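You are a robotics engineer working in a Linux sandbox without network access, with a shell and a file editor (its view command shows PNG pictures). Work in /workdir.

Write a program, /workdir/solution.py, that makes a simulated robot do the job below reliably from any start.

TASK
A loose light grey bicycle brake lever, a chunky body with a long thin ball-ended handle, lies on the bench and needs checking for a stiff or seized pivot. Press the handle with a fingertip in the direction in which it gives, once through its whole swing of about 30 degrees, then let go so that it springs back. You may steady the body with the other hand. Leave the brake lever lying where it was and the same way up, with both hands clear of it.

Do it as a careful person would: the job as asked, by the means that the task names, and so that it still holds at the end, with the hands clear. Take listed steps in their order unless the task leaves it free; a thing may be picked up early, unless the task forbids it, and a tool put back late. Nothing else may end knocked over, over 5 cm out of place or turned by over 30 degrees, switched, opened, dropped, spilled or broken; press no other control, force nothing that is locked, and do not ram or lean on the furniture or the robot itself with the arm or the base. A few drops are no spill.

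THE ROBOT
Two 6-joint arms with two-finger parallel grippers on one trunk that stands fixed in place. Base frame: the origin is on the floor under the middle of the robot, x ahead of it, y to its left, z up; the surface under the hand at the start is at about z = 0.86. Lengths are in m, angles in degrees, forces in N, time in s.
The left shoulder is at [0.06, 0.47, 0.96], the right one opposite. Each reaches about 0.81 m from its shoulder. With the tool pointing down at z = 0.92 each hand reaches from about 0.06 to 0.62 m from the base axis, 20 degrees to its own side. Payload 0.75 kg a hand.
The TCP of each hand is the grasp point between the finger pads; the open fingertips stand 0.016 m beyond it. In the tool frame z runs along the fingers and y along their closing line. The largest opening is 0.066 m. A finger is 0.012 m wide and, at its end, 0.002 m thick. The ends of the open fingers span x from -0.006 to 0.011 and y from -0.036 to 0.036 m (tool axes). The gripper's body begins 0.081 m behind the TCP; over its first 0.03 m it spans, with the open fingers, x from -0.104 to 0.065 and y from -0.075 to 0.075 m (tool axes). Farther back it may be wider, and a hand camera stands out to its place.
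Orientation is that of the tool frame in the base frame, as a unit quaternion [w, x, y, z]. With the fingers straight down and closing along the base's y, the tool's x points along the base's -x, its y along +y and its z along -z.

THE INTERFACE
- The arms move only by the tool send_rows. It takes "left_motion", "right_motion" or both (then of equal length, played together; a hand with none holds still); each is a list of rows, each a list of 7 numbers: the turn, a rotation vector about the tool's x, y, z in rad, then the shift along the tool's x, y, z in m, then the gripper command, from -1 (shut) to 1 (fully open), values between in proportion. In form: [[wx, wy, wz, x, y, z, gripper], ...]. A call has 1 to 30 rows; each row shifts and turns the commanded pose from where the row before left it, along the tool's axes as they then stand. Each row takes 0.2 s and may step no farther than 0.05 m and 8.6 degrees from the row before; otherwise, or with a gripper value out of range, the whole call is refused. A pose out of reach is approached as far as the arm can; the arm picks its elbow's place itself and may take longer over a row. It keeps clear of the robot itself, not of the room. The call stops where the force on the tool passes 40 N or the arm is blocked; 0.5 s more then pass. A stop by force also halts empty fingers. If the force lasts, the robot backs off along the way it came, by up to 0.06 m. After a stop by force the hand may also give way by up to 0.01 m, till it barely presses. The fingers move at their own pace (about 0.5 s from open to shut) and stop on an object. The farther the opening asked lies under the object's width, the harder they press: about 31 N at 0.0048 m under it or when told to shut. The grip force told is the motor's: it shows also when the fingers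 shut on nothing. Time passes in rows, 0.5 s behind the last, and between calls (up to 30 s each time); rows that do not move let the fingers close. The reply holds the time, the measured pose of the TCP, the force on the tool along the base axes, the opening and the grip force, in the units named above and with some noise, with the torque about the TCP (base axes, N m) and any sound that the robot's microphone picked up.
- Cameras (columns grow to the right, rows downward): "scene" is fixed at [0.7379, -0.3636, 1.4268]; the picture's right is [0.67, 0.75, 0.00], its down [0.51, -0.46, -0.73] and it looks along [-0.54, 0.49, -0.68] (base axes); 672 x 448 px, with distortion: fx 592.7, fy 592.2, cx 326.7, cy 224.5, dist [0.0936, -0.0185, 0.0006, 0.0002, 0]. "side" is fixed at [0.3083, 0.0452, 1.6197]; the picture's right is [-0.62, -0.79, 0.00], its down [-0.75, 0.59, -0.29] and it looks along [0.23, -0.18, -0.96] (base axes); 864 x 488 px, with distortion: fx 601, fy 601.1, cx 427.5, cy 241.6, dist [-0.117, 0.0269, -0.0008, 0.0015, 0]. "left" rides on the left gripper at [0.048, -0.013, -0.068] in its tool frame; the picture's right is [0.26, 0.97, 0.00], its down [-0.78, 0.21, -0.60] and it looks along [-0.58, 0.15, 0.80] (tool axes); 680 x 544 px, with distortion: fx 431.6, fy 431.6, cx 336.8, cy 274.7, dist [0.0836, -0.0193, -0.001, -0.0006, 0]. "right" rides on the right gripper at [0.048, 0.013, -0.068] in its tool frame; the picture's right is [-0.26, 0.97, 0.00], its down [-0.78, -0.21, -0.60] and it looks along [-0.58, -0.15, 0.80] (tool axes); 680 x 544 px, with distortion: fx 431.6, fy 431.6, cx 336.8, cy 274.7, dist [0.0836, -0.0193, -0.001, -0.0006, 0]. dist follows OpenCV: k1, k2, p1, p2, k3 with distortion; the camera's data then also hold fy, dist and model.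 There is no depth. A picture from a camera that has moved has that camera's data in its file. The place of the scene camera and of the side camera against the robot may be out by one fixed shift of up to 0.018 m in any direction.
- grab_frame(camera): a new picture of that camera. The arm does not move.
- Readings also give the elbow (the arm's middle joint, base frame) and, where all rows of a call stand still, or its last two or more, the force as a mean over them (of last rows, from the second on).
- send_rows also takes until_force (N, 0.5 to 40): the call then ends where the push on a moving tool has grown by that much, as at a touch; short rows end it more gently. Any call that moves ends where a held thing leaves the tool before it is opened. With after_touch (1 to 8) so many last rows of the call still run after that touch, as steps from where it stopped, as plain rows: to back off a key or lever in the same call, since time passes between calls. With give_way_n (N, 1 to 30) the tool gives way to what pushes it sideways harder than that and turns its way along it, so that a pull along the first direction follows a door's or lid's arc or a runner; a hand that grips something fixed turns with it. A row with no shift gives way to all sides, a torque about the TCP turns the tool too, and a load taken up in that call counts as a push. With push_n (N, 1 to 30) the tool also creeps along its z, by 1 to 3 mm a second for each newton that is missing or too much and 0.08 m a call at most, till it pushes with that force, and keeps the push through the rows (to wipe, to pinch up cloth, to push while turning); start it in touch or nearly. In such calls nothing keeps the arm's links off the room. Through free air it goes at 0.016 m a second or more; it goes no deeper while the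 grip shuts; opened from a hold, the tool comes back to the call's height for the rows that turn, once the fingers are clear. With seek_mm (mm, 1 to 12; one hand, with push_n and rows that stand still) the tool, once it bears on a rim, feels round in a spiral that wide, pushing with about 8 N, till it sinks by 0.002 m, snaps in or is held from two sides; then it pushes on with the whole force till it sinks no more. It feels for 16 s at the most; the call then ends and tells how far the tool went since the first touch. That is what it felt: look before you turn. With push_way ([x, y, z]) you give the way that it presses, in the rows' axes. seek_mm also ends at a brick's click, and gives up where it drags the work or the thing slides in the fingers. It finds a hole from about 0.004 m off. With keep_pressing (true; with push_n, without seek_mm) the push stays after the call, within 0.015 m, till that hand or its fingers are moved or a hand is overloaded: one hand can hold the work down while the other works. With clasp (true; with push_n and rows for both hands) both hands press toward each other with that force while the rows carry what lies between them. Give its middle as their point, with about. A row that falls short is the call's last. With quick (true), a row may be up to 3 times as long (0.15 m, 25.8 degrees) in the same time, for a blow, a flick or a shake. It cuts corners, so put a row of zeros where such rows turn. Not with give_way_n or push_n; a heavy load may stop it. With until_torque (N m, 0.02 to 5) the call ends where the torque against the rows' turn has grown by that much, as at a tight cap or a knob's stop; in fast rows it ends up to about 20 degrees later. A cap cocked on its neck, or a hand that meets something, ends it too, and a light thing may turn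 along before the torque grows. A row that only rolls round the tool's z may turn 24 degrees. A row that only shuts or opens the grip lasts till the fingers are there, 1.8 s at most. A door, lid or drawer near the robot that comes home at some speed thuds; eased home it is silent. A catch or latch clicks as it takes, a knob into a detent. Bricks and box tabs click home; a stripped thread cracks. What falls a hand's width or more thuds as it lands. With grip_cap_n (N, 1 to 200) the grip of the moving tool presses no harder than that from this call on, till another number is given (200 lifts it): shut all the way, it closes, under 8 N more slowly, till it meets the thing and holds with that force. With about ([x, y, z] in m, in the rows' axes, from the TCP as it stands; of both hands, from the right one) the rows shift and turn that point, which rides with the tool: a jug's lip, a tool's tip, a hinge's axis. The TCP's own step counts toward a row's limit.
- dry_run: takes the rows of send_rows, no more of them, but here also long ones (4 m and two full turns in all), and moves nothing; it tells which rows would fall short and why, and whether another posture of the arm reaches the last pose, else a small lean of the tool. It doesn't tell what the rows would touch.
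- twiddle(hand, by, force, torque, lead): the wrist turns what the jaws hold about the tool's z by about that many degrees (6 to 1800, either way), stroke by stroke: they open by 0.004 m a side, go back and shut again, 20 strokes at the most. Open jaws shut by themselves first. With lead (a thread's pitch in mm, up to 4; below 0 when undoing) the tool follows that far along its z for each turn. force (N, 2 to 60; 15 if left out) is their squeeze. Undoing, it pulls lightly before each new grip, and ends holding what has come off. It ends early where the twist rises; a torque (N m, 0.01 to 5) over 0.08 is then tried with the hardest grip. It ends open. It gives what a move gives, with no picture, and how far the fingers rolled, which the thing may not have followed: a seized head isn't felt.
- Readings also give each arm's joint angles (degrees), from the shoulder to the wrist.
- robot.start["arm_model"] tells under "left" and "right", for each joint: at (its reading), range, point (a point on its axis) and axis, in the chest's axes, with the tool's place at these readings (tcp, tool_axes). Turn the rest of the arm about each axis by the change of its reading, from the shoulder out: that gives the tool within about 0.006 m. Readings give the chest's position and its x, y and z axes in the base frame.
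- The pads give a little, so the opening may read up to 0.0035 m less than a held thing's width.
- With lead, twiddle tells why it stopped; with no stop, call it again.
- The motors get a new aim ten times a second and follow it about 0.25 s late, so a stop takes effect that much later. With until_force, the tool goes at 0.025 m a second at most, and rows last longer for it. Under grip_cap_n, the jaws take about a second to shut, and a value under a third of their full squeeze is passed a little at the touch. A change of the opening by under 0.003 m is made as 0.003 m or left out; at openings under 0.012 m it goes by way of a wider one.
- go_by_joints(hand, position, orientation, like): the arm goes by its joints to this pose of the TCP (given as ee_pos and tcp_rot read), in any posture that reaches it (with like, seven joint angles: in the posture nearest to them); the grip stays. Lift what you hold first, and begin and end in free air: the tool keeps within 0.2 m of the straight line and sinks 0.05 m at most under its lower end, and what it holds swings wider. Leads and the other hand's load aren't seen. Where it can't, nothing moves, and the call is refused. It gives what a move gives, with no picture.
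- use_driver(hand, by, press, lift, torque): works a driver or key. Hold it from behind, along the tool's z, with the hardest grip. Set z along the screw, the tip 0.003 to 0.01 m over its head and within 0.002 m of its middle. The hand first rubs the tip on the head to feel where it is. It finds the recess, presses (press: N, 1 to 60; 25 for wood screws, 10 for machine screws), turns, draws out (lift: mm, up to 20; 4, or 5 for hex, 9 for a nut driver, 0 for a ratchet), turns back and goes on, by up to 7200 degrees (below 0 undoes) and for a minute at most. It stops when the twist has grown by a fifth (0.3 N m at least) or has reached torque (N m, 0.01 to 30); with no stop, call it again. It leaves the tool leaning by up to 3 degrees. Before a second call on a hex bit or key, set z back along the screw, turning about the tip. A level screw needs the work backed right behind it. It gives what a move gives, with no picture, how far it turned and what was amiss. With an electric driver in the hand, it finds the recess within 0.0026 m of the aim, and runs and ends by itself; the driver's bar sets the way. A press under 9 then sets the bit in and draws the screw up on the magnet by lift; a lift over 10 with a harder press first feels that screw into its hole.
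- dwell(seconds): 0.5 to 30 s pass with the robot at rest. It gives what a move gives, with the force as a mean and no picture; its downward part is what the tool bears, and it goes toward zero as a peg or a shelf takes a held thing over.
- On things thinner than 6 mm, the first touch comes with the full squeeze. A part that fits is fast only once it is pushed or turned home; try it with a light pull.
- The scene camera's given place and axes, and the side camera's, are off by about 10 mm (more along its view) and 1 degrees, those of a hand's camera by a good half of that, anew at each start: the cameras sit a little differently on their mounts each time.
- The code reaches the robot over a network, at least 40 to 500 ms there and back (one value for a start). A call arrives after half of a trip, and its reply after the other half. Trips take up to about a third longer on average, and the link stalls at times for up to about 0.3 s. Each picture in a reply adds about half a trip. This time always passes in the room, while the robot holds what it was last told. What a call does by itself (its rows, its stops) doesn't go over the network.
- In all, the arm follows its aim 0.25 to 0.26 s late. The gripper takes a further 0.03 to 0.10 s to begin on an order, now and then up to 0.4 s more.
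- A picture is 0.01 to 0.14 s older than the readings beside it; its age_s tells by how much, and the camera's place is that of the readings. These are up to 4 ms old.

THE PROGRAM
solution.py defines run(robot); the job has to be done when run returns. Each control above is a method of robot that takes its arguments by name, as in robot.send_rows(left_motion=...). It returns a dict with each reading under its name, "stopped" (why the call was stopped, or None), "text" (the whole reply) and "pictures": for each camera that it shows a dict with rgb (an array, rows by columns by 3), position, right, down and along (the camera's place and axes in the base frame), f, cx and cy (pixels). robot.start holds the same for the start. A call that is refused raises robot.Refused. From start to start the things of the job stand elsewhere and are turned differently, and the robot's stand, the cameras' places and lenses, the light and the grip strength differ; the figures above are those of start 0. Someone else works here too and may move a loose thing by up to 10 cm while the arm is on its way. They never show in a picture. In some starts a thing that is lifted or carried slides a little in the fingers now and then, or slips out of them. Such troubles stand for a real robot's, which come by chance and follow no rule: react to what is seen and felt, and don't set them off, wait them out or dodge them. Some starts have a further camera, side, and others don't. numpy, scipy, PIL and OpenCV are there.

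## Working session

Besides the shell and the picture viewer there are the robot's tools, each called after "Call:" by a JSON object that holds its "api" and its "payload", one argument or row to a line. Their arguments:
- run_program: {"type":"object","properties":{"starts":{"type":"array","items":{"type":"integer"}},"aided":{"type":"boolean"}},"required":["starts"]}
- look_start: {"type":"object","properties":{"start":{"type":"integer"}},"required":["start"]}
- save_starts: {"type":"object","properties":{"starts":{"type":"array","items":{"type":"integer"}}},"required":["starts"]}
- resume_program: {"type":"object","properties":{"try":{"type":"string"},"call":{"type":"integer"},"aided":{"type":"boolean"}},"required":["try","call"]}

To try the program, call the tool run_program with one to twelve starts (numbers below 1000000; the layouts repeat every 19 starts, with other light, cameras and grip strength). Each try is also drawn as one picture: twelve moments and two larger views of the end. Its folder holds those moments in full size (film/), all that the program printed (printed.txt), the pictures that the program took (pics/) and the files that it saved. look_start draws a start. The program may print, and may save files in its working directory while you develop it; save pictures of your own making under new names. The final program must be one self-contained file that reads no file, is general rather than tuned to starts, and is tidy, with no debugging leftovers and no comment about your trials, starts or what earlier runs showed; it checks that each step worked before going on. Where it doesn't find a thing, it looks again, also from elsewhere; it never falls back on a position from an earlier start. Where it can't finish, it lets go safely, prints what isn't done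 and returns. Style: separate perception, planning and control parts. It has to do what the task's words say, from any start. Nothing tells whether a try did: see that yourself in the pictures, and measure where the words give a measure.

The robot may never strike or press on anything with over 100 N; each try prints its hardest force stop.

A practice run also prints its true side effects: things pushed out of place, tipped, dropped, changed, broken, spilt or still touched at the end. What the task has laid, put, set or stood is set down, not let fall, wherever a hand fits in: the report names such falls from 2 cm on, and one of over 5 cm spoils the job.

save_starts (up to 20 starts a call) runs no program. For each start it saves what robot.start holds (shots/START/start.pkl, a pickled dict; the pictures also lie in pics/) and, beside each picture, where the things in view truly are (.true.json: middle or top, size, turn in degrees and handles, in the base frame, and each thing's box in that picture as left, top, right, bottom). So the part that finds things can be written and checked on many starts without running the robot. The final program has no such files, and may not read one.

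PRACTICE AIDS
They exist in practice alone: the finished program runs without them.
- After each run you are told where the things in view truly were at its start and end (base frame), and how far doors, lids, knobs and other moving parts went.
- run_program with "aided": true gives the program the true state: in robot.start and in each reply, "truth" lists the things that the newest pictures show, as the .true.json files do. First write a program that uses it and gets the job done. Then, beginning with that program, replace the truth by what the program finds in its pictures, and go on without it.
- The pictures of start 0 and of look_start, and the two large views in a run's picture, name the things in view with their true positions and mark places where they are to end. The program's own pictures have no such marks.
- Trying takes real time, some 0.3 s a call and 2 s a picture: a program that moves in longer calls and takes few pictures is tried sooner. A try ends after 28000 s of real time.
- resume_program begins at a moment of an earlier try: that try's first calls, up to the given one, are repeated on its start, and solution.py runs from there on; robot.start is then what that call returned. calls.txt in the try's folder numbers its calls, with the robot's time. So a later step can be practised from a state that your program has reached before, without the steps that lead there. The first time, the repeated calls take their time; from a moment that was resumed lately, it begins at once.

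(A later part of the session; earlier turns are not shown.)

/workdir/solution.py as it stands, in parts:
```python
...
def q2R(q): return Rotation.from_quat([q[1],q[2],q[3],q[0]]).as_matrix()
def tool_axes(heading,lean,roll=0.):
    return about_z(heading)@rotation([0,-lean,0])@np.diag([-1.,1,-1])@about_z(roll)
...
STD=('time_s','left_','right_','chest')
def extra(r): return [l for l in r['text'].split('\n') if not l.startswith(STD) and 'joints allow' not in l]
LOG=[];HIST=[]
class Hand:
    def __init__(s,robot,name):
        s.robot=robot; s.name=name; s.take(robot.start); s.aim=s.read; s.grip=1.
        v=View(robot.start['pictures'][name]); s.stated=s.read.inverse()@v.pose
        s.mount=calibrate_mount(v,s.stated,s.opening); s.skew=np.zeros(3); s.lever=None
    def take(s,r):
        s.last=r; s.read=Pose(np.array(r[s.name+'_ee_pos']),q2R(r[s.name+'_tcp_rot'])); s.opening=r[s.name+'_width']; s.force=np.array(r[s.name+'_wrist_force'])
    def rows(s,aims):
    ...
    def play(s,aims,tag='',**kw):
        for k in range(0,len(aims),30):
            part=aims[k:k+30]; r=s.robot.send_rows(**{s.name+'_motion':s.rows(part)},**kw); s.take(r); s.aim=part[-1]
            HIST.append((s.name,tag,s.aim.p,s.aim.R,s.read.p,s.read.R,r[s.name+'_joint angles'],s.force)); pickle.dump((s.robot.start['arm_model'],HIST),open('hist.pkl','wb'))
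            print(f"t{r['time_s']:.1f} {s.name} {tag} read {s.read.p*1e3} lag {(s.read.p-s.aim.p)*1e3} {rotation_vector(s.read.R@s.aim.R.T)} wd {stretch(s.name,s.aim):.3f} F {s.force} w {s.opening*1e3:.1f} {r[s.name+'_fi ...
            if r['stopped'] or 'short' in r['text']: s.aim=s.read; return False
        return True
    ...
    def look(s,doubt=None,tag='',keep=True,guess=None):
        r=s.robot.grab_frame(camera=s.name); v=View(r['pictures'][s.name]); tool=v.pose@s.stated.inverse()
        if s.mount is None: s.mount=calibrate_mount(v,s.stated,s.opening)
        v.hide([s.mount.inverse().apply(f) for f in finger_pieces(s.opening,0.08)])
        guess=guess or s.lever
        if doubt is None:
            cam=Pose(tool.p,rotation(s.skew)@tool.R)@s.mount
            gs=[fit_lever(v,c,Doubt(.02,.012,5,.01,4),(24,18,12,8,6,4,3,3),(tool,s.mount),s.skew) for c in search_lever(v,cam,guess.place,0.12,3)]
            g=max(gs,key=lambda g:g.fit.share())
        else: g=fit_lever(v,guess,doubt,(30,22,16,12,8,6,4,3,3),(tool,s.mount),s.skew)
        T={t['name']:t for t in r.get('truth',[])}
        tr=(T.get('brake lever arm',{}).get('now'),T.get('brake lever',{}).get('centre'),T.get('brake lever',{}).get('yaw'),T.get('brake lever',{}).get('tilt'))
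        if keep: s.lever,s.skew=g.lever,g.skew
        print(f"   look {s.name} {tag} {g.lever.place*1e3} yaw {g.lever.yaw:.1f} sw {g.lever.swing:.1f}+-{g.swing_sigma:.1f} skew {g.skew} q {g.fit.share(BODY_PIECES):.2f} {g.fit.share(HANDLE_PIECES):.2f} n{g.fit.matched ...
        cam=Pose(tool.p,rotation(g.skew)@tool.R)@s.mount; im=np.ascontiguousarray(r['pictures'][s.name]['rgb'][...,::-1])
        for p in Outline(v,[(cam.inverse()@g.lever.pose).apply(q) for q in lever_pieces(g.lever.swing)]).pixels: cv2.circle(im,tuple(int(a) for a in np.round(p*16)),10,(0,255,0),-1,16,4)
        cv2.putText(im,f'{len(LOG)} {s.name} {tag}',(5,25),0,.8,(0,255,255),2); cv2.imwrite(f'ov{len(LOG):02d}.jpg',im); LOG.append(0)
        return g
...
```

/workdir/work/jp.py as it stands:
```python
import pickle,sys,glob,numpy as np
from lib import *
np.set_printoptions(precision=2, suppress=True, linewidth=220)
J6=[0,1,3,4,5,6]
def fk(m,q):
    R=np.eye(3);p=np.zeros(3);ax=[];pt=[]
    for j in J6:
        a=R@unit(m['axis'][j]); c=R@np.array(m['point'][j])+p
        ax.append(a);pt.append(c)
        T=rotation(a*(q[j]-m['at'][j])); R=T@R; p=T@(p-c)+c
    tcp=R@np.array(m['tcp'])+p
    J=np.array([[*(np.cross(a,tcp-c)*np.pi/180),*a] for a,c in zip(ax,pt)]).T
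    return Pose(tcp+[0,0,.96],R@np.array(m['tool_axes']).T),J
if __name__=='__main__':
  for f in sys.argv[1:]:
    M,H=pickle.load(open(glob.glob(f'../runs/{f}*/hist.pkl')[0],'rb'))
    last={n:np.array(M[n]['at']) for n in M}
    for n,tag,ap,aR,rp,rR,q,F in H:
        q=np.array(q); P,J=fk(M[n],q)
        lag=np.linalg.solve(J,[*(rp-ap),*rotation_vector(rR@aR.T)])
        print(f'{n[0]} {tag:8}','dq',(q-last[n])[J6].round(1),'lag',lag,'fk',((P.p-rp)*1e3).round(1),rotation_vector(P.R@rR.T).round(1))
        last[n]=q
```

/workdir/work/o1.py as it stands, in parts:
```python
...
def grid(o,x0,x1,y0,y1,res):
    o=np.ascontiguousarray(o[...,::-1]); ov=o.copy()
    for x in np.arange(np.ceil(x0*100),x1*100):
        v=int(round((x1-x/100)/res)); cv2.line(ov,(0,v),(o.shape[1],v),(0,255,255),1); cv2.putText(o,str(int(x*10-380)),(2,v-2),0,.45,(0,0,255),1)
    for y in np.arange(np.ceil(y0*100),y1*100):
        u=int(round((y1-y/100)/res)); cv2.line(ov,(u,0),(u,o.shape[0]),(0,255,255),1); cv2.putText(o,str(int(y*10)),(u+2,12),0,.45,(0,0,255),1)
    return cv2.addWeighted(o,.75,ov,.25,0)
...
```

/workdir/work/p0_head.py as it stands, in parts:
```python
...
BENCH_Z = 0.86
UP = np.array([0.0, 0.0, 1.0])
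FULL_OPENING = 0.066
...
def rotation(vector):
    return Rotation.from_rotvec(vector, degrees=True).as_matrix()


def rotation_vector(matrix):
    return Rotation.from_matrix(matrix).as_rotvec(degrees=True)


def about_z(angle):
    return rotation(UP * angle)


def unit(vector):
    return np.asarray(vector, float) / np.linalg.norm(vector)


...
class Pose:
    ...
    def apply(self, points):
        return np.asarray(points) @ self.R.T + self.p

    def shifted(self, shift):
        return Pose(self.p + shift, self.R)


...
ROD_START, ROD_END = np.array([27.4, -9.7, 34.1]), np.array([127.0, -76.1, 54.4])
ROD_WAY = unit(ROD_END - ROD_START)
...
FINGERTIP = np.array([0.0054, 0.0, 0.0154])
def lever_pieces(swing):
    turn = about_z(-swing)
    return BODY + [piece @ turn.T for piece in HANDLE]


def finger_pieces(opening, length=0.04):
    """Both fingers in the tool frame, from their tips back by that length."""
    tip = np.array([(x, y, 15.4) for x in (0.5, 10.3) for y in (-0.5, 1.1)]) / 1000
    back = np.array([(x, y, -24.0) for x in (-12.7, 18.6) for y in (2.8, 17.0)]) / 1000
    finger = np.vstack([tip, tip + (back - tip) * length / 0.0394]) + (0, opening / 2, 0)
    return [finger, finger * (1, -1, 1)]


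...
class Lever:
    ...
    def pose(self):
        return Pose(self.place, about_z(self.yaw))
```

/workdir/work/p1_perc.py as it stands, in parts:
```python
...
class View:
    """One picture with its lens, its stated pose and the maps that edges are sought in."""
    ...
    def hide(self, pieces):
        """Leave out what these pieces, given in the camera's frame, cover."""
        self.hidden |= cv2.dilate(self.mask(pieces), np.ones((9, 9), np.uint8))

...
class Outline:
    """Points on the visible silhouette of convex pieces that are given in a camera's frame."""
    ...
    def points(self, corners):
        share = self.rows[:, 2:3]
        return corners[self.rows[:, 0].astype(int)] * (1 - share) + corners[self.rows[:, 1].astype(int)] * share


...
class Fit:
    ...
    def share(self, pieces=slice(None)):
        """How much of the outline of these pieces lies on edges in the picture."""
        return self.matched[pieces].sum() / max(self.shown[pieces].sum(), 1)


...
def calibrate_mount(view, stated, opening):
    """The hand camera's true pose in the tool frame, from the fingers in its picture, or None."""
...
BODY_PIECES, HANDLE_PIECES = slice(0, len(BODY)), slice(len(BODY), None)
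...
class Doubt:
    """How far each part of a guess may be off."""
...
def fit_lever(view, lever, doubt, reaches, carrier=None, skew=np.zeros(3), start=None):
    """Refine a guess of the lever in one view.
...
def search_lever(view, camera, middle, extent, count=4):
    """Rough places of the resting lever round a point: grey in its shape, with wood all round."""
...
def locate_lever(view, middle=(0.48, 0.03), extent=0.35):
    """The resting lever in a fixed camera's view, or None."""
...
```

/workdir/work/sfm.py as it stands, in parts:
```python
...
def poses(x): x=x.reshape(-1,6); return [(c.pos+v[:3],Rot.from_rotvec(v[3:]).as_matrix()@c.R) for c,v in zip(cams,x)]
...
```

Call:
{"api": "run_program", "payload": {
  "starts": [4,18],
  "aided": true
}}

```text
start 4: the program ran to its end; ended at 119 s after 95 calls; force stops 2, the hardest at 40 N; side effects: none; picture: runs/006_start4/film.png
truly, at the start (base frame, m): brake lever arm middle [0.449, -0.058, 0.903], turned to -0.0 degrees (shut 0.0, open 30.0); brake lever middle [0.38, 0.0, 0.882], turned -90.0 degrees; spanner middle [0.53, 0.17, 0.864], turned -96.0 degrees; hex key middle [0.61, 0.21, 0.862], turned -110.0 degrees; scooter wheel middle [0.61, -0.05, 0.885], turned 180.0 degrees; hub nut middle [0.67, 0.095, 0.944], turned 180.0 degrees; nut middle [0.59, 0.27, 0.864], turned -140.0 degrees; sanding block middle [0.54, -0.28, 0.875], turned -170.0 degrees; wheel hub middle [0.67, 0.095, 0.909], turned 180.0 degrees; nut middle [0.59, 0.305, 0.864], turned -160.0 degrees; nut middle [0.59, 0.34, 0.864], turned 180.0 degrees; cross screwdriver middle [0.51, 0.41, 0.875], turned -85.0 degrees; right bench drawer middle [0.424, -0.3, 0.723], slid to 0.0 (shut 0.0, open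 0.34); grease tin middle [0.67, 0.31, 0.874], turned 180.0 degrees
truly, at the end (base frame, m): brake lever arm middle [0.449, -0.058, 0.903], turned to -0.0 degrees (shut 0.0, open 30.0); scooter wheel middle [0.61, -0.05, 0.885], turned 180.0 degrees; spanner middle [0.53, 0.17, 0.864], turned -96.0 degrees; brake lever middle [0.38, 0.0, 0.882], turned -90.0 degrees; sanding block middle [0.54, -0.28, 0.875], turned -170.0 degrees; hex key middle [0.61, 0.21, 0.862], turned -110.0 degrees; hub nut middle [0.67, 0.095, 0.944], turned 180.0 degrees; wheel hub middle [0.67, 0.095, 0.909], turned 180.0 degrees; nut middle [0.59, 0.27, 0.864], turned -140.0 degrees; sponge middle [0.68, -0.29, 0.876]; nut middle [0.59, 0.305, 0.864], turned -160.0 degrees; nut middle [0.59, 0.34, 0.864], turned 180.0 degrees; gauge needle middle [0.795, -0.171, 0.93], turned to -0.0 degrees (shut 0.0, open 240.0); right bench drawer middle [0.424, -0.3, 0.723], slid to 0.0 (shut 0.0, open 0.34); grease tin middle [0.67, 0.31, 0.874], turned 180.0 degrees; cross screwdriver middle [0.51, 0.41, 0.875], turned -85.0 degrees
truly, parts that move: brake lever arm turns from 0 (shut) to 30 (open) degrees: -0 at the start, -0 to -0 on the way, -0 at the end; right bench drawer slides from 0 (shut) to 340 (open) mm: 0 at the start, 0 to 0 on the way, 0 at the end; parts scale tare button slides from 0 (shut) to 2 (open) mm: -0 at the start, -0 to -0 on the way, -0 at the end; gauge needle turns from 0 (shut) to 240 (open) degrees: -0 at the start, -0 to -0 on the way, -0 at the end
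t4.6 left  read [ 298.3  248.6 1048.4] lag [-1.7 -1.4 -1.6] [0.  0.5 0.3] wd 0.365 F [  4.9 -11.1   6. ] w 66.0 0.0  
t8.2 left home read [437.3 132.  991.6] lag [-2.7  2.   1.6] [-0.2  0.   0.4] wd 0.447 F [-10.6  11.6  -1.3] w 66.0 0.1  
t11.3 right home read [ 516.4  -98.7 1002.1] lag [-3.6  1.3  2.1] [-0.3  0.2  0.2] wd 0.573 F [-10.1  -7.6  -1. ] w 66.0 0.1  
stopped in row 5 (right hand): the force on the tool passed its limit at 40 N (the readings are from after the stop); the commanded pose is now the measured one
stopped in row 1 (right hand): the force on the tool passed its limit at 40 N (the readings are from after the stop); the commanded pose is now the measured one

start 18: the program ran to its end; ended at 115 s after 95 calls; force stops 0; side effects: none; picture: runs/006_start18/film.png
truly, at the start (base frame, m): brake lever arm middle [0.499, -0.008, 0.903], turned to -0.0 degrees (shut 0.0, open 30.0); brake lever middle [0.43, 0.05, 0.882], turned -90.0 degrees; sanding block middle [0.59, -0.23, 0.875], turned -170.0 degrees; spanner middle [0.58, 0.22, 0.864], turned -96.0 degrees; right bench drawer middle [0.474, -0.25, 0.723], slid to 0.0 (shut 0.0, open 0.34); scooter wheel middle [0.66, 0.0, 0.885], turned 180.0 degrees; hex key middle [0.66, 0.26, 0.862], turned -110.0 degrees; short mudguard middle [0.39, -0.55, 0.886], turned -92.0 degrees; sponge middle [0.73, -0.24, 0.876]; hub nut middle [0.72, 0.145, 0.944], turned 180.0 degrees; nut middle [0.64, 0.32, 0.864], turned -140.0 degrees; wheel hub middle [0.72, 0.145, 0.909], turned 180.0 degrees; nut middle [0.64, 0.355, 0.864], turned -160.0 degrees; nut middle [0.64, 0.39, 0.864], turned 180.0 degrees; cross screwdriver middle [0.56, 0.46, 0.875], turned -85.0 degrees
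truly, at the end (base frame, m): brake lever arm middle [0.499, -0.008, 0.903], turned to -0.0 degrees (shut 0.0, open 30.0); brake lever middle [0.43, 0.05, 0.882], turned -90.0 degrees; sanding block middle [0.59, -0.23, 0.875], turned -170.0 degrees; scooter wheel middle [0.66, 0.0, 0.885], turned 180.0 degrees; spanner middle [0.58, 0.22, 0.864], turned -96.0 degrees; hex key middle [0.66, 0.26, 0.862], turned -110.0 degrees; sponge middle [0.73, -0.24, 0.876]; hub nut middle [0.72, 0.145, 0.944], turned 180.0 degrees; wheel hub middle [0.72, 0.145, 0.909], turned 180.0 degrees; nut middle [0.64, 0.32, 0.864], turned -140.0 degrees; right bench drawer middle [0.474, -0.25, 0.723], slid to 0.0 (shut 0.0, open 0.34); gauge needle middle [0.845, -0.121, 0.93], turned to -0.0 degrees (shut 0.0, open 240.0); nut middle [0.64, 0.355, 0.864], turned -160.0 degrees; nut middle [0.64, 0.39, 0.864], turned 180.0 degrees; cross screwdriver middle [0.56, 0.46, 0.875], turned -85.0 degrees; grease tin middle [0.72, 0.36, 0.874], turned 180.0 degrees
truly, parts that move: brake lever arm turns from 0 (shut) to 30 (open) degrees: -0 at the start, -0 to -0 on the way, -0 at the end; right bench drawer slides from 0 (shut) to 340 (open) mm: 0 at the start, 0 to 0 on the way, 0 at the end; gauge needle turns from 0 (shut) to 240 (open) degrees: -0 at the start, -0 to -0 on the way, -0 at the end; pump handle slides from 0 (shut) to 160 (open) mm: 155 at the start, 155 to 155 on the way, 155 at the end; bleed button slides from 0 (shut) to 4 (open) mm: -0 at the start, -0 to -0 on the way, -0 at the end
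t4.7 left  read [ 299.   248.4 1047.5] lag [-1.  -1.6 -2.5] [0.4 0.5 0.5] wd 0.365 F [  5.9 -12.6   5.2] w 65.9 0.1  
t8.3 left home read [436.7 133.2 992.7] lag [-3.3  3.2  2.7] [-0.1  0.2  0.5] wd 0.447 F [-10.5  11.3   0.4] w 65.9 0.0  
t10.7 right home read [518.  -99.7 999.5] lag [-2.   0.3 -0.5] [-0.2  0.1  0.4] wd 0.573 F [-21.  -14.7  -6.4] w 65.9 0.1
```

```bash
cd /workdir/work; cat > jp2.py <<'E'
from jp import *
import matplotlib; matplotlib.use('Agg'); import matplotlib.pyplot as plt
fig,A=plt.subplots(4,6,figsize=(20,12)); row=0
for f in sys.argv[1:]:
    M,H=pickle.load(open(glob.glob(f'../runs/{f}*/hist.pkl')[0],'rb'))
    for name in ('left','right'):
        last=np.array(M[name]['at']); D=[]
        for n,tag,ap,aR,rp,rR,q,F in H:
            if n!=name: continue
            q=np.array(q); P,J=fk(M[n],q)
            lag=np.linalg.solve(J,[*(rp-ap),*rotation_vector(rR@aR.T)])
            D.append((tag,(q-last)[J6],lag)); last=q
        for j in range(6):
            for tag,c in(('big','b'),('small','r'),('wait','g')):
                d=np.array([(x[1][j],x[2][j]) for x in D if x[0]==tag]); A[row,j].plot(np.clip(d[:,0],-4,4),d[:,1],c+'.')
            A[row,j].grid(); A[row,j].set_title(f'{f} {name} j{J6[j]+1}')
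        row+=1
plt.tight_layout(); plt.savefig('z.png',dpi=80)
E
python jp2.py 006_start4 006_start18 || echo nompl; python jp.py 006_start18 | grep '^r' | head -40 | cut -c1-100
```

```text
nompl
r home     dq [ -4.9  24.8 -34.1   6.8 -10.   28.1] lag [ 0.16 -0.17  0.33 -0.06  0.08 -0.21] fk [ 0
r big      dq [ -0.8   9.1 -18.1  -1.3  12.5   0.2] lag [ 0.07 -0.38  0.44  0.32 -0.11  0.04] fk [-0
r wait     dq [-0.1  0.  -0.1  0.   0.1  0. ] lag [ 0.02 -0.51  0.63  0.31 -0.33 -0.02] fk [-0.2  0.
r small    dq [ 0.  -0.1  0.2  0.  -0.2 -0.1] lag [ 0.08 -0.06 -0.68  0.38  0.43  0.02] fk [-0.2  0.
r small    dq [-0.1 -0.3  1.6  0.  -1.2 -0.2] lag [ 0.07  0.19 -0.66  0.23  0.35  0.09] fk [-0.2  0.
r small    dq [-0.1 -0.1  1.2  0.  -0.8 -0.1] lag [ 0.11  0.56 -0.93  0.33  0.47  0.12] fk [ 0.2 -0.
r small    dq [ 0.  -0.2  1.3  0.  -0.9 -0.2] lag [ 0.18  0.75 -0.86  0.18  0.41  0.13] fk [-0.2  0.
r small    dq [-0.2 -0.1  1.  -0.1 -0.6 -0.2] lag [ 0.11  1.22 -1.5   0.13  0.83  0.2 ] fk [-0.2 -0.
r big      dq [ 0.4  0.5 -2.2  1.4  1.7  1.2] lag [-0.25 -0.35  0.25 -0.01  0.11 -0.23] fk [-0.1  0.
r big      dq [ 2.8 -5.  10.9 -0.4 -7.7  5.1] lag [-0.17  2.2  -0.96  0.06  0.65 -0.05] fk [-0.2  0.
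r small    dq [ 0.   0.1 -0.4  0.   0.4  0.1] lag [ 0.12  2.06 -0.64 -0.09  0.53  0.34] fk [-0.1 -0.
r small    dq [-0.1  0.  -0.6  0.   0.4  0. ] lag [ 0.13  1.75 -0.19  0.04  0.2   0.21] fk [-0.3  0.
r small    dq [-0.3  0.  -0.7  0.   0.5 -0.3] lag [ 0.12  1.52 -0.02 -0.06  0.2   0.2 ] fk [0.2 0.1 
r small    dq [-0.2  0.1 -0.8  0.1  0.7 -0.1] lag [ 0.17  1.2   0.2  -0.11  0.12  0.29] fk [ 0.  -0.
r small    dq [-0.2  0.1 -0.9  0.   0.6 -0.1] lag [ 0.19  0.86  0.47 -0.09 -0.08  0.31] fk [ 0.3 -0.
r big      dq [ 0.   0.3 -3.9 -2.1  0.7 -4.5] lag [-0.12 -0.1  -0.12  0.46  0.39  0.21] fk [-0.1  0.
r wait     dq [ 0.   0.   0.1 -0.2 -0.3  0. ] lag [-0.06 -0.03 -0.18  0.16  0.17  0.25] fk [-0.1 -0.
r big      dq [-2.2  0.   0.4  1.2  3.4  2.7] lag [ 0.17  0.47 -0.62 -0.18 -0.01 -0.24] fk [ 0.  -0.
r small    dq [ 0.   0.4 -1.4  0.1  1.   0.1] lag [-0.03 -0.45  0.49 -0.05 -0.14 -0.3 ] fk [0.1 0.4 
r small    dq [ 0.   1.3 -2.7  0.   1.5  0.3] lag [-0.15 -0.33  0.09 -0.04  0.15 -0.28] fk [-0.2  0.
r small    dq [ 0.   1.4 -2.6  0.   1.1  0.2] lag [-0.25 -0.32  0.29 -0.02 -0.04 -0.29] fk [0.2 0.  
r small    dq [ 0.2  1.7 -3.3  0.   1.7  0.4] lag [-0.25 -0.25  0.11  0.13  0.04 -0.26] fk [-0.2  0.
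r small    dq [ 0.2  2.8 -6.1  0.   2.9  0.4] lag [-0.16  0.89 -2.61 -0.01  1.36 -0.01] fk [-0.4  0.
r big      dq [ -0.6  -5.8  20.2   5.3 -15.6  -8. ] lag [ 0.2   2.4  -1.22 -0.24  0.67  0.3 ] fk [-0
r big      dq [ 0.9 -1.5  1.8 -1.2  1.4  2. ] lag [-0.28  2.12 -0.89  0.26  0.07 -0.11] fk [ 0.  -0.
r wait     dq [ 0.  -0.1  0.1  0.   0.1  0. ] lag [-0.26  1.97 -0.64  0.25 -0.02 -0.1 ] fk [-0.  -0.
r small    dq [ 0.3 -0.3  0.8 -0.1 -0.2  0.2] lag [-0.26  2.09 -0.81  0.24  0.45 -0.2 ] fk [-0.   0.
r small    dq [ 0.1 -0.4  1.2  0.  -0.8  0. ] lag [-0.33  2.14 -0.71  0.25  0.29 -0.16] fk [ 0.3 -0.
r small    dq [ 0.4 -0.4  1.  -0.1 -0.6  0.3] lag [-0.25  2.16 -0.84  0.24  0.39 -0.06] fk [-0.3 -0.
r small    dq [ 0.2 -0.4  0.9  0.  -0.6  0.1] lag [-0.29  2.12 -0.78  0.26  0.38 -0.1 ] fk [-0.   0.
r small    dq [ 0.3 -0.2  0.7 -0.1 -0.5  0.2] lag [-0.31  2.37 -1.2   0.27  0.55 -0.1 ] fk [-0.7  0.
r big      dq [ 0.9  0.4 -6.6 -4.8  0.3  2.6] lag [-0.3   0.46 -0.63  0.54  0.7  -0.27] fk [-0.1  0.
r big      dq [ 0.5 -4.2 14.3  0.5 -7.1 -2.7] lag [-0.21  2.13 -1.12 -0.14  0.68  0.22] fk [-0.1 -0.
r small    dq [ 0.  -0.7  0.9  0.1 -0.3 -0.2] lag [-0.03  2.12 -1.11 -0.08  0.74  0.28] fk [ 0.3 -0.
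r small    dq [ 0.  -0.6  0.9  0.  -0.2 -0.1] lag [ 0.08  2.14 -1.1  -0.02  0.77  0.37] fk [ 0.2 -0.
r small    dq [-0.1 -0.6  1.1  0.1 -0.4 -0.3] lag [ 0.15  2.1  -0.87 -0.02  0.59  0.28] fk [ 0.2 -0.
r small    dq [-0.1 -0.7  0.9  0.1 -0.3 -0.1] lag [ 0.2   1.98 -0.7  -0.07  0.35  0.37] fk [-0.1 -0.
r small    dq [-0.1 -0.5  0.7  0.  -0.2 -0.2] lag [ 0.23  2.17 -1.04 -0.06  0.68  0.38] fk [-0.   0.
r big      dq [ -1.4   3.9 -12.6  -0.2  10.6  -1.6] lag [ 0.09 -0.45  0.51  0.43 -0.17 -0.04] fk [-0
r wait     dq [-0.1  0.1 -0.4 -0.1  0.1  0. ] lag [ 0.04 -0.34  0.2   0.49 -0.08  0.06] fk [ 0.4 -0.Traceback (most recent call last):
  File "/workdir/work/jp2.py", line 2, in <module>
    import matplotlib; matplotlib.use('Agg'); import matplotlib.pyplot as plt
    ^^^^^^^^^^^^^^^^^
ModuleNotFoundError: No module named 'matplotlib'
```

```bash
cd /workdir/work; cat > jp3.py <<'E'
from jp import *
SH={'left':np.array([.06,.47,.96]),'right':np.array([.06,-.47,.96])}
def ik(m,q,P):
    q=np.array(q,float)
    for _ in range(6):
        C,J=fk(m,q); q[J6]+=np.linalg.solve(J,[*(P.p-C.p),*rotation_vector(P.R@C.R.T)])
    return q
for f in sys.argv[1:]:
    M,H=pickle.load(open(glob.glob(f'../runs/{f}*/hist.pkl')[0],'rb'))
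    for name in ('left','right'):
        last=np.array(M[name]['at']); D=[]
        for n,tag,ap,aR,rp,rR,q,F in H:
            if n!=name: continue
            q=ik(M[n],q,Pose(rp,rR)); qa=ik(M[n],q,Pose(ap,aR))
            wd=np.linalg.norm(rp-.1997*rR[:,2]-SH[n])
            D.append([wd,np.linalg.norm(F),*(q-last)[J6],*(q-qa)[J6]]); last=q
        D=np.array(D)[2:]
        print(f,name,'wd',D[:,0].min().round(3),D[:,0].max().round(3))
        for j in range(6):
            a=D[D[:,2+j]>.3,8+j]; b=D[D[:,2+j]<-.3,8+j]
            print('  j',J6[j]+1,'up',np.percentile(a,[10,50,90]),'down',np.percentile(b,[10,50,90]))
        for lo in np.arange(.40,.61,.015):
            s=(D[:,0]>=lo)&(D[:,0]<lo+.015)
            if s.any(): print('   wd %.3f'%lo,'n',s.sum(),'F',np.percentile(D[s,1],[50,100]))
E
python jp3.py 006_start4 006_start18
```

```text
006_start4 left wd 0.427 0.512
  j 1 up [-0.39  0.29  0.61] down [-0.08  0.96  1.26]
  j 2 up [-0.56  4.89  5.58] down [3.78 6.31 7.04]
  j 4 up [-9.2  -8.69 -2.98] down [-9.05 -8.24  0.82]
  j 5 up [-0.4  -0.15  1.34] down [0.5  1.46 3.  ]
  j 6 up [-0.74  9.03  9.41] down [-0.22  9.41  9.95]
  j 7 up [-4.09 -3.4   0.13] down [-2.68 -1.34  0.53]
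   wd 0.415 n 5 F [ 9.89 13.84]
   wd 0.430 n 5 F [11.05 14.38]
   wd 0.445 n 16 F [12.56 19.59]
   wd 0.460 n 24 F [14.13 20.24]
   wd 0.475 n 28 F [16.12 20.54]
   wd 0.490 n 12 F [18.02 20.13]
   wd 0.505 n 2 F [18.22 20.01]
006_start4 right wd 0.542 0.606
  j 1 up [0.12 0.57 1.6 ] down [0.24 0.89 1.23]
  j 2 up [-3.17  2.24 12.48] down [4.07 9.2  9.83]
  j 4 up [-16.27  -8.16  -1.48] down [-12.68  -1.43  11.15]
  j 5 up [-3.99 -3.51 -0.36] down [-3.4  -3.07 -0.27]
  j 6 up [-1.55  4.18 10.01] down [ 0.96  7.26 10.32]
  j 7 up [0.09 3.92 4.92] down [0.4  4.88 5.44]
   wd 0.535 n 5 F [21.67 27.96]
   wd 0.550 n 12 F [27.75 33.81]
   wd 0.565 n 27 F [29.81 35.73]
   wd 0.580 n 23 F [31.73 39.6 ]
   wd 0.595 n 24 F [17.29 37.41]
006_start18 left wd 0.425 0.486
  j 1 up [-0.18 -0.09 -0.  ] down [0.03 0.18 0.27]
  j 2 up [-0.96 -0.85 -0.75] down [1.17 1.42 1.59]
  j 4 up [-0.7  -0.38 -0.03] down [0.37 0.65 0.79]
  j 5 up [-0.34 -0.09  0.16] down [0.02 0.32 0.65]
  j 6 up [-0.27 -0.06  0.12] down [0.26 0.45 0.73]
  j 7 up [-0.41 -0.05  0.47] down [-0.1   0.27  0.7 ]
   wd 0.415 n 13 F [ 8.91 17.58]
   wd 0.430 n 31 F [ 9.63 18.65]
   wd 0.445 n 28 F [13.75 17.98]
   wd 0.460 n 12 F [13.43 15.9 ]
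   wd 0.475 n 8 F [14.13 17.  ]
006_start18 right wd 0.541 0.606
  j 1 up [-0.28 -0.2   0.39] down [0.07 0.2  0.29]
  j 2 up [-6.6  -0.33  0.49] down [0.42 2.05 2.29]
  j 4 up [-1.31 -0.8  -0.19] down [-0.75  0.34 11.15]
  j 5 up [-0.33 -0.21  0.02] down [0.07 0.29 0.55]
  j 6 up [-6.57 -0.01  0.49] down [-1.19  0.39  0.81]
  j 7 up [-0.43 -0.12  0.1 ] down [-0.18  0.21  0.44]
   wd 0.535 n 19 F [17.47 27.51]
   wd 0.550 n 12 F [29.28 31.02]
   wd 0.565 n 22 F [29.25 34.84]
   wd 0.580 n 25 F [19.16 36.04]
   wd 0.595 n 13 F [ 8.13 36.16]
```

```bash
cd /workdir/work; cat > x_ctrl.py <<'E'
import pickle
np.set_printoptions(precision=1, suppress=True, linewidth=200)
JOINTS = [0, 1, 3, 4, 5, 6]
def tool_axes(heading,lean,roll=0.):
    return about_z(heading)@rotation([0,-lean,0])@np.diag([-1.,1,-1])@about_z(roll)
def tip_pose(tip,R): return Pose(np.array(tip)-R@FINGERTIP,R)
def between(a,b,t): return Pose(a.p+(b.p-a.p)*t,a.R@rotation(rotation_vector(a.R.T@b.R)*t))
def steps(a,b,step,turn):
    n=max(1,int(np.ceil(max(np.linalg.norm(b.p-a.p)/step,np.linalg.norm(rotation_vector(a.R.T@b.R))/turn))))
    return [between(a,b,k/n) for k in range(1,n+1)]
class Kinematics:
    def __init__(s,model,tcp):
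        s.at=np.array(model['at'])[JOINTS]; s.axes=[unit(model['axis'][j]) for j in JOINTS]
        s.points=np.array(model['point'])[JOINTS]+tcp-model['tcp']
        s.tool=Pose(tcp,Rotation.from_matrix(np.array(model['tool_axes']).T).as_matrix())
    def forward(s,q):
        T=Pose(np.zeros(3),np.eye(3)); L=[]
        for a,c,d in zip(s.axes,s.points,q-s.at):
            L.append((T.R@a,T.apply(c))); R=rotation(a*d); T=T@Pose(c-R@c,R)
        P=T@s.tool
        return P,np.array([[*np.radians(np.cross(a,P.p-c)),*a] for a,c in L]).T
    def inverse(s,P,q):
        for _ in range(8):
            C,J=s.forward(q); q=q+np.linalg.solve(J,[*(P.p-C.p),*rotation_vector(P.R@C.R.T)])
        return q
    def stretch(s,P): return np.linalg.norm(P.p-0.1997*P.R[:,2]-s.points[1])
STD=('time_s','left_','right_','chest','stops so far')
def extra(r): return [l for l in r['text'].split('\n') if not l.startswith(STD) and 'joints allow' not in l]
LOG=[]
TRAIL=np.array([[-.15,-.6,-.6,-.15,0,-.1],[.2,1.7,.5,.3,.45,.25]])
SLACK=np.array([.5,1.,1.,.5,.6,.5])
def q2R(q): return Rotation.from_quat([q[1],q[2],q[3],q[0]]).as_matrix()
def tr(r):
    T={t['name']:t for t in r.get('truth',[])}
    return (T.get('brake lever arm',{}).get('now'),*[T.get('brake lever',{}).get(k) for k in('centre','yaw','tilt')])
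class Hand:
    def __init__(s,robot,name):
        s.robot=robot; s.name=name; r=robot.start
        s.kin=Kinematics(r['arm_model'][name],np.array(r[name+'_ee_pos']))
        s.take(r); s.aim=s.read; s.grip=1.; s.trail=TRAIL.copy()
        v=View(robot.start['pictures'][name]); s.stated=s.read.inverse()@v.pose
        s.mount=calibrate_mount(v,s.stated,s.opening); s.skew=np.zeros(3); s.lever=None
    def take(s,r):
        s.last=r; s.read=Pose(np.array(r[s.name+'_ee_pos']),q2R(r[s.name+'_tcp_rot'])); s.opening=r[s.name+'_width']; s.force=np.array(r[s.name+'_wrist_force'])
        s.q=s.kin.inverse(s.read,np.array(r[s.name+'_joint angles'])[JOINTS])
    def send(s,aims):
        rows=[];cur=s.aim;poses=[]
        for a in aims:
            for b in steps(cur,a,.045,8):
                rows.append([*map(float,np.radians(rotation_vector(cur.R.T@b.R))),*map(float,cur.R.T@(b.p-cur.p)),float(s.grip)]); cur=b; poses.append(b)
        for k in range(0,len(rows),30):
            r=s.robot.send_rows(**{s.name+'_motion':rows[k:k+30]}); s.take(r); s.aim=poses[k:k+30][-1]
            if r['stopped']: s.aim=s.read; return False
        return True
    def follow(s,poses,tag='',slack=1):
        q=s.q; lag=q-s.kin.inverse(s.aim,q); aims=[]; way=np.zeros(6); anchor=q
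        for P in poses:
            q=s.kin.inverse(P,q); moved=abs(q-anchor)>.08
            way=np.where(moved,np.sign(q-anchor),way); anchor=np.where(moved,q,anchor)
            lag=np.where(way>0,s.trail[0],np.where(way<0,s.trail[1],lag))
            aims.append(s.kin.forward(q-lag)[0])
        ok=s.send(aims+aims[-1:])
        lag=s.q-s.kin.inverse(s.aim,s.q)
        if ok:
            for k,m in enumerate((way>0,way<0)): s.trail[k,m]=np.clip(lag,TRAIL[k]-slack*SLACK,TRAIL[k]+slack*SLACK)[m]
        r=s.last; G=poses[-1]
        print(f"t{r['time_s']:.1f} {s.name[0]} {tag} err {(s.read.p-G.p)*1e3} {rotation_vector(s.read.R@G.R.T)} lag {lag} wd {s.kin.stretch(s.read):.3f} F {s.force.round()} w {s.opening*1e3:.1f}",r['stopped'] or '',extra(r) or '')
        return ok
    def move(s,goal,tag='',step=.025,**k): return s.follow(steps(s.read,goal,step,6),tag,**k)
    def fingers(s,opening,n=6):
        s.grip=2*opening/FULL_OPENING-1; s.send([s.aim]*n); print('  grip',s.name,s.opening,s.last[s.name+'_finger_force'],s.last['stopped'] or '')
    def to_read(s,local):
        g=s.lever.pose@local; return Pose(g.p,rotation(-s.skew)@g.R)
    def local(s): return s.lever.pose.inverse()@Pose(s.read.p,rotation(s.skew)@s.read.R)
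    def look(s,doubt=None,tag='',keep=True,guess=None):
        r=s.robot.grab_frame(camera=s.name); v=View(r['pictures'][s.name]); tool=v.pose@s.stated.inverse()
        if s.mount is None: s.mount=calibrate_mount(v,s.stated,s.opening)
        v.hide([s.mount.inverse().apply(f) for f in finger_pieces(s.opening,0.08)])
        guess=guess or s.lever
        if doubt is None:
            cam=Pose(tool.p,rotation(s.skew)@tool.R)@s.mount
            gs=[fit_lever(v,c,Doubt(.02,.012,5,.01,4),(24,18,12,8,6,4,3,3),(tool,s.mount),s.skew) for c in search_lever(v,cam,guess.place,0.12,3)]
            g=max(gs,key=lambda g:g.fit.share())
        else: g=fit_lever(v,guess,doubt,(30,22,16,12,8,6,4,3,3),(tool,s.mount),s.skew)
        if keep: s.lever,s.skew=g.lever,g.skew
        print(f"     look{len(LOG)} {s.name[0]} {tag} {g.lever.place*1e3} yaw {g.lever.yaw:.1f} sw {g.lever.swing:.1f}+-{g.swing_sigma:.1f} skew {g.skew} q {g.fit.share(BODY_PIECES):.2f} {g.fit.share(HANDLE_PIECES):.2f} n{g.fit.matched.sum():.0f} tip {s.local().apply(FINGERTIP)*1e3} T {tr(r)}")
        cam=Pose(tool.p,rotation(g.skew)@tool.R)@s.mount; im=np.ascontiguousarray(r['pictures'][s.name]['rgb'][...,::-1])
        for p in Outline(v,[(cam.inverse()@g.lever.pose).apply(q) for q in lever_pieces(g.lever.swing)]).pixels: cv2.circle(im,tuple(int(a) for a in np.round(p*16)),10,(0,255,0),-1,16,4)
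        cv2.putText(im,f'{len(LOG)} {s.name} {tag}',(5,25),0,.8,(0,255,255),2); cv2.imwrite(f'ov{len(LOG):02d}.jpg',im); LOG.append(0)
        return g
    def servo(s,local,tag,tol=.002,n=3,step=.01):
        for i in range(n):
            s.move(s.to_read(local),tag,step)
            s.look(Doubt(.006,.006,1.5,.01,1.5),tag)
            if np.linalg.norm(s.local().p-local.p)<tol: break
def truth(robot,tag=''): print('   TRUTH',tag,tr(robot.grab_frame(camera='scene')))
E
cat > x4.py <<'E'
def run(robot):
    L,R=Hand(robot,'left'),Hand(robot,'right')
    lever=locate_lever(View(robot.start['pictures']['scene'])).lever; lever=replace(lever,place=np.array([*lever.place[:2],BENCH_Z]))
    L.lever=R.lever=lever
    n=np.array([.555,.832,0]); c=(ROD_START+72*ROD_WAY)/1e3
    L.move(Pose(np.array([.3,.25,1.05]),tool_axes(-9,30,90)))
    axr=tool_axes(56,22,90)
    R.move(R.to_read(tip_pose([0.0,0.0,0.15],axr)),'view'); R.look()
    R.move(R.to_read(tip_pose([0.07,-0.12,0.15],axr)),'park')
    axl=tool_axes(-8.9,32,180); g=np.array([-.034,.0196,.007])
    L.move(L.to_read(tip_pose(g+[0.01,0,0.12],axl)),'view'); L.look()
    L.servo(tip_pose(g+[-0.01,0,0.045],axl),'above',n=2)
    L.servo(tip_pose(g+[-0.002,0,0.008],axl),'near',n=1)
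    L.servo(tip_pose(g,axl),'down',n=3)
    L.fingers(0,8); L.look(Doubt(.006,.006,3,.01,1.5),'held')
    R.fingers(.04,2)
    far=lambda tip,R_:tip_pose(tip-R_[:,1]*np.sign(R_[:,1]@n)*0.02,R_)
    tip=c+n*0.018-[0,0,0.010]
    R.servo(far(tip+[0,0,0.05],axr),'above',n=2)
    R.servo(far(tip,axr),'down',n=3)
    base=R.lever.pose; P0=R.local(); sk=R.skew
    def at(a):
        G=base@Pose(np.zeros(3),about_z(-a))@P0; return Pose(G.p,rotation(-sk)@G.R)
    for a in range(5,56,5):
        R.move(at(a),'push%d'%a,step=.003,slack=3)
        g=L.look(Doubt(.003,.003,2,6,1),'swing')
        R.look(Doubt(.003,.003,.01,6,1),'swing',guess=replace(R.lever,swing=g.lever.swing))
        if tr(robot.grab_frame(camera='left'))[0]>29.5: break
    for b in range(a-10,-6,-10):
        R.move(at(max(b,0)),'back',step=.003,slack=3); g=L.look(Doubt(.003,.003,2,10,1),'swing')
    R.move(R.read.shifted(UP*0.08),'up')
    L.fingers(.066); L.look(Doubt(.006,.006,3,3,1.5),'open')
    L.move(L.read.shifted(UP*0.1-[.02,0,0]),'up'); L.look(); truth(robot)
E
cat p0_head.py p1_perc.py x_ctrl.py x4.py > ../solution.py
```

```text
(no output)
```

Call:
{"api": "run_program", "payload": {
  "starts": [4],
  "aided": true
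}}

```text
start 4: the program ran to its end; ended at 84 s after 91 calls; force stops 0; side effects: brake lever was pushed out of place; picture: runs/007_start4/film.png
truly, at the start (base frame, m): brake lever arm middle [0.449, -0.058, 0.903], turned to -0.0 degrees (shut 0.0, open 30.0); brake lever middle [0.38, 0.0, 0.882], turned -90.0 degrees; spanner middle [0.53, 0.17, 0.864], turned -96.0 degrees; hex key middle [0.61, 0.21, 0.862], turned -110.0 degrees; scooter wheel middle [0.61, -0.05, 0.885], turned 180.0 degrees; hub nut middle [0.67, 0.095, 0.944], turned 180.0 degrees; nut middle [0.59, 0.27, 0.864], turned -140.0 degrees; sanding block middle [0.54, -0.28, 0.875], turned -170.0 degrees; wheel hub middle [0.67, 0.095, 0.909], turned 180.0 degrees; nut middle [0.59, 0.305, 0.864], turned -160.0 degrees; nut middle [0.59, 0.34, 0.864], turned 180.0 degrees; cross screwdriver middle [0.51, 0.41, 0.875], turned -85.0 degrees; right bench drawer middle [0.424, -0.3, 0.723], slid to 0.0 (shut 0.0, open 0.34); grease tin middle [0.67, 0.31, 0.874], turned 180.0 degrees
truly, at the end (base frame, m): brake lever arm middle [0.48, -0.097, 0.903], turned to -0.0 degrees (shut 0.0, open 30.0); brake lever middle [0.428, -0.023, 0.882], turned -105.0 degrees; scooter wheel middle [0.61, -0.05, 0.885], turned 180.0 degrees; sanding block middle [0.54, -0.28, 0.875], turned -170.0 degrees; hub nut middle [0.67, 0.095, 0.944], turned 180.0 degrees; spanner middle [0.53, 0.17, 0.864], turned -96.0 degrees; wheel hub middle [0.67, 0.095, 0.909], turned 180.0 degrees; sponge middle [0.68, -0.29, 0.876]; hex key middle [0.61, 0.21, 0.862], turned -110.0 degrees; gauge needle middle [0.795, -0.171, 0.93], turned to -0.0 degrees (shut 0.0, open 240.0);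 right bench drawer middle [0.424, -0.3, 0.723], slid to 0.0 (shut 0.0, open 0.34); pump chuck middle [0.806, 0.07, 0.875], turned -180.0 degrees; nut middle [0.59, 0.27, 0.864], turned -140.0 degrees; nut middle [0.59, 0.305, 0.864], turned -160.0 degrees; pump hose middle [0.886, 0.003, 0.867]; nut middle [0.59, 0.34, 0.864], turned 180.0 degrees
truly, parts that move: brake lever arm turns from 0 (shut) to 30 (open) degrees: -0 at the start, -0 to -0 on the way, -0 at the end; right bench drawer slides from 0 (shut) to 340 (open) mm: 0 at the start, 0 to 0 on the way, 0 at the end; gauge needle turns from 0 (shut) to 240 (open) degrees: -0 at the start, -0 to -0 on the way, -0 at the end
+-6.0 skew [1.2 2.3 0.8] q 0.00 0.00 n0 tip [  10.1 -102.9   32.7] T (-0.0, [0.415, -0.029, 0.882], -154.0, 0)
t65.7 r back err [ 0.7 -0.8  2.2] [0.1 0.  0.1] lag [ 0.1 -0.7  0.6 -0.1  0.2  0. ] wd 0.448 F [-11. -12.   0.] w 40.0  
     look35 l swing [382.5 -15.6 864.1] yaw -14.6 sw 2.9+-10.0 skew [-7.4 -4.2  6.3] q 0.06 0.00 n12 tip [-31.9  20.2  -1.9] T (-0.0, [0.415, -0.029, 0.882], -154.0, 0)
t68.1 r back err [ 0.4 -0.1  0.3] [ 0.1 -0.   0. ] lag [ 0.  -0.8  0.6 -0.   0.2 -0.1] wd 0.455 F [-8. -9.  2.] w 40.0  
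     look36 l swing [382.9 -17.3 865.3] yaw -14.7 sw 2.9+-10.0 skew [-7.4 -4.1  6.4] q 0.05 0.00 n9 tip [-32.7  21.7  -3.1] T (-0.0, [0.417, -0.029, 0.882], -145.0, 0)
t70.5 r back err [-1.3 -0.5  0.4] [ 0.  -0.1  0.1] lag [ 0.1 -1.1  1.  -0.1 -0.  -0. ] wd 0.466 F [-12. -10.   2.] w 40.0  
     look37 l swing [380.9 -20.1 867.8] yaw -15.4 sw 2.9+-10.0 skew [-7.7 -4.   7. ] q 0.07 0.00 n13 tip [-31.8  24.7  -5.7] T (-0.0, [0.42, -0.028, 0.882], -136.0, 0)
t73.0 r back err [-0.6  0.2 -1.1] [-0.2  0.2  0.1] lag [ 0.2 -0.9  1.  -0.  -0.3 -0.2] wd 0.483 F [-15. -14.  -2.] w 40.0  
     look38 l swing [378.8 -24.2 870.4] yaw -16.2 sw 2.9+-10.0 skew [-7.9 -3.9  7.6] q 0.07 0.00 n12 tip [-31.3  28.9  -8.3] T (-0.0, [0.422, -0.027, 0.882], -125.0, 0)
t75.4 r back err [0.4 1.1 0.1] [ 0.1  0.1 -0.1] lag [ 0.2 -0.7  0.6 -0.  -0.1  0. ] wd 0.501 F [-16. -15.  -2.] w 40.0  
     look39 l swing [378.4 -26.6 874.6] yaw -16.5 sw 2.9+-10.0 skew [-8.2 -3.8  7.9] q 0.08 0.00 n11 tip [-31.8  31.1 -12.5] T (-0.0, [0.425, -0.024, 0.882], -113.0, 0)
t77.0 r back err [ 0.1 -0.1 -0.9] [ 0.1 -0.   0. ] lag [ 0.2 -0.7  0.8  0.1 -0.4 -0.1] wd 0.509 F [-18. -15.  -2.] w 40.0  
     look40 l swing [378.7 -27.6 876.2] yaw -16.6 sw 2.9+-10.0 skew [-8.2 -3.8  8. ] q 0.07 0.00 n9 tip [-32.4  31.9 -14.1] T (-0.0, [0.426, -0.023, 0.882], -108.0, 0)
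t78.8 r up err [ 0.4 -1.1 -2.8] [-0.1  0.6 -0. ] lag [-0.1  1.7  0.7  0.3 -0.2 -0.3] wd 0.536 F [ -1.  -2. -10.] w 40.0  
  grip left 0.0657 0.0 
     look41 l open [382.3 -27.1 877.9] yaw -17.4 sw 2.9+-3.0 skew [-8.3 -3.8  8. ] q 0.05 0.00 n8 tip [-36.8  29.8 -12.5] T (-0.0, [0.428, -0.023, 0.882], -105.0, 0)
t83.0 l up err [-0.1  0.3 -6.3] [ 0.5 -0.  -0.4] lag [ 0.   1.9  1.3 -0.1 -0.8  0.4] wd 0.506 F [-0.  3. -9.] w 65.7  
     look42 l  [428.8  23.6 875.2] yaw 153.7 sw 0.0+-0.0 skew [-3.7  1.5  5.1] q 0.58 0.00 n60 tip [79.2 51.3 82.6] T (-0.0, [0.428, -0.023, 0.882], -105.0, 0)
   TRUTH  (-0.0, [0.428, -0.023, 0.882], -105.0, 0)
```

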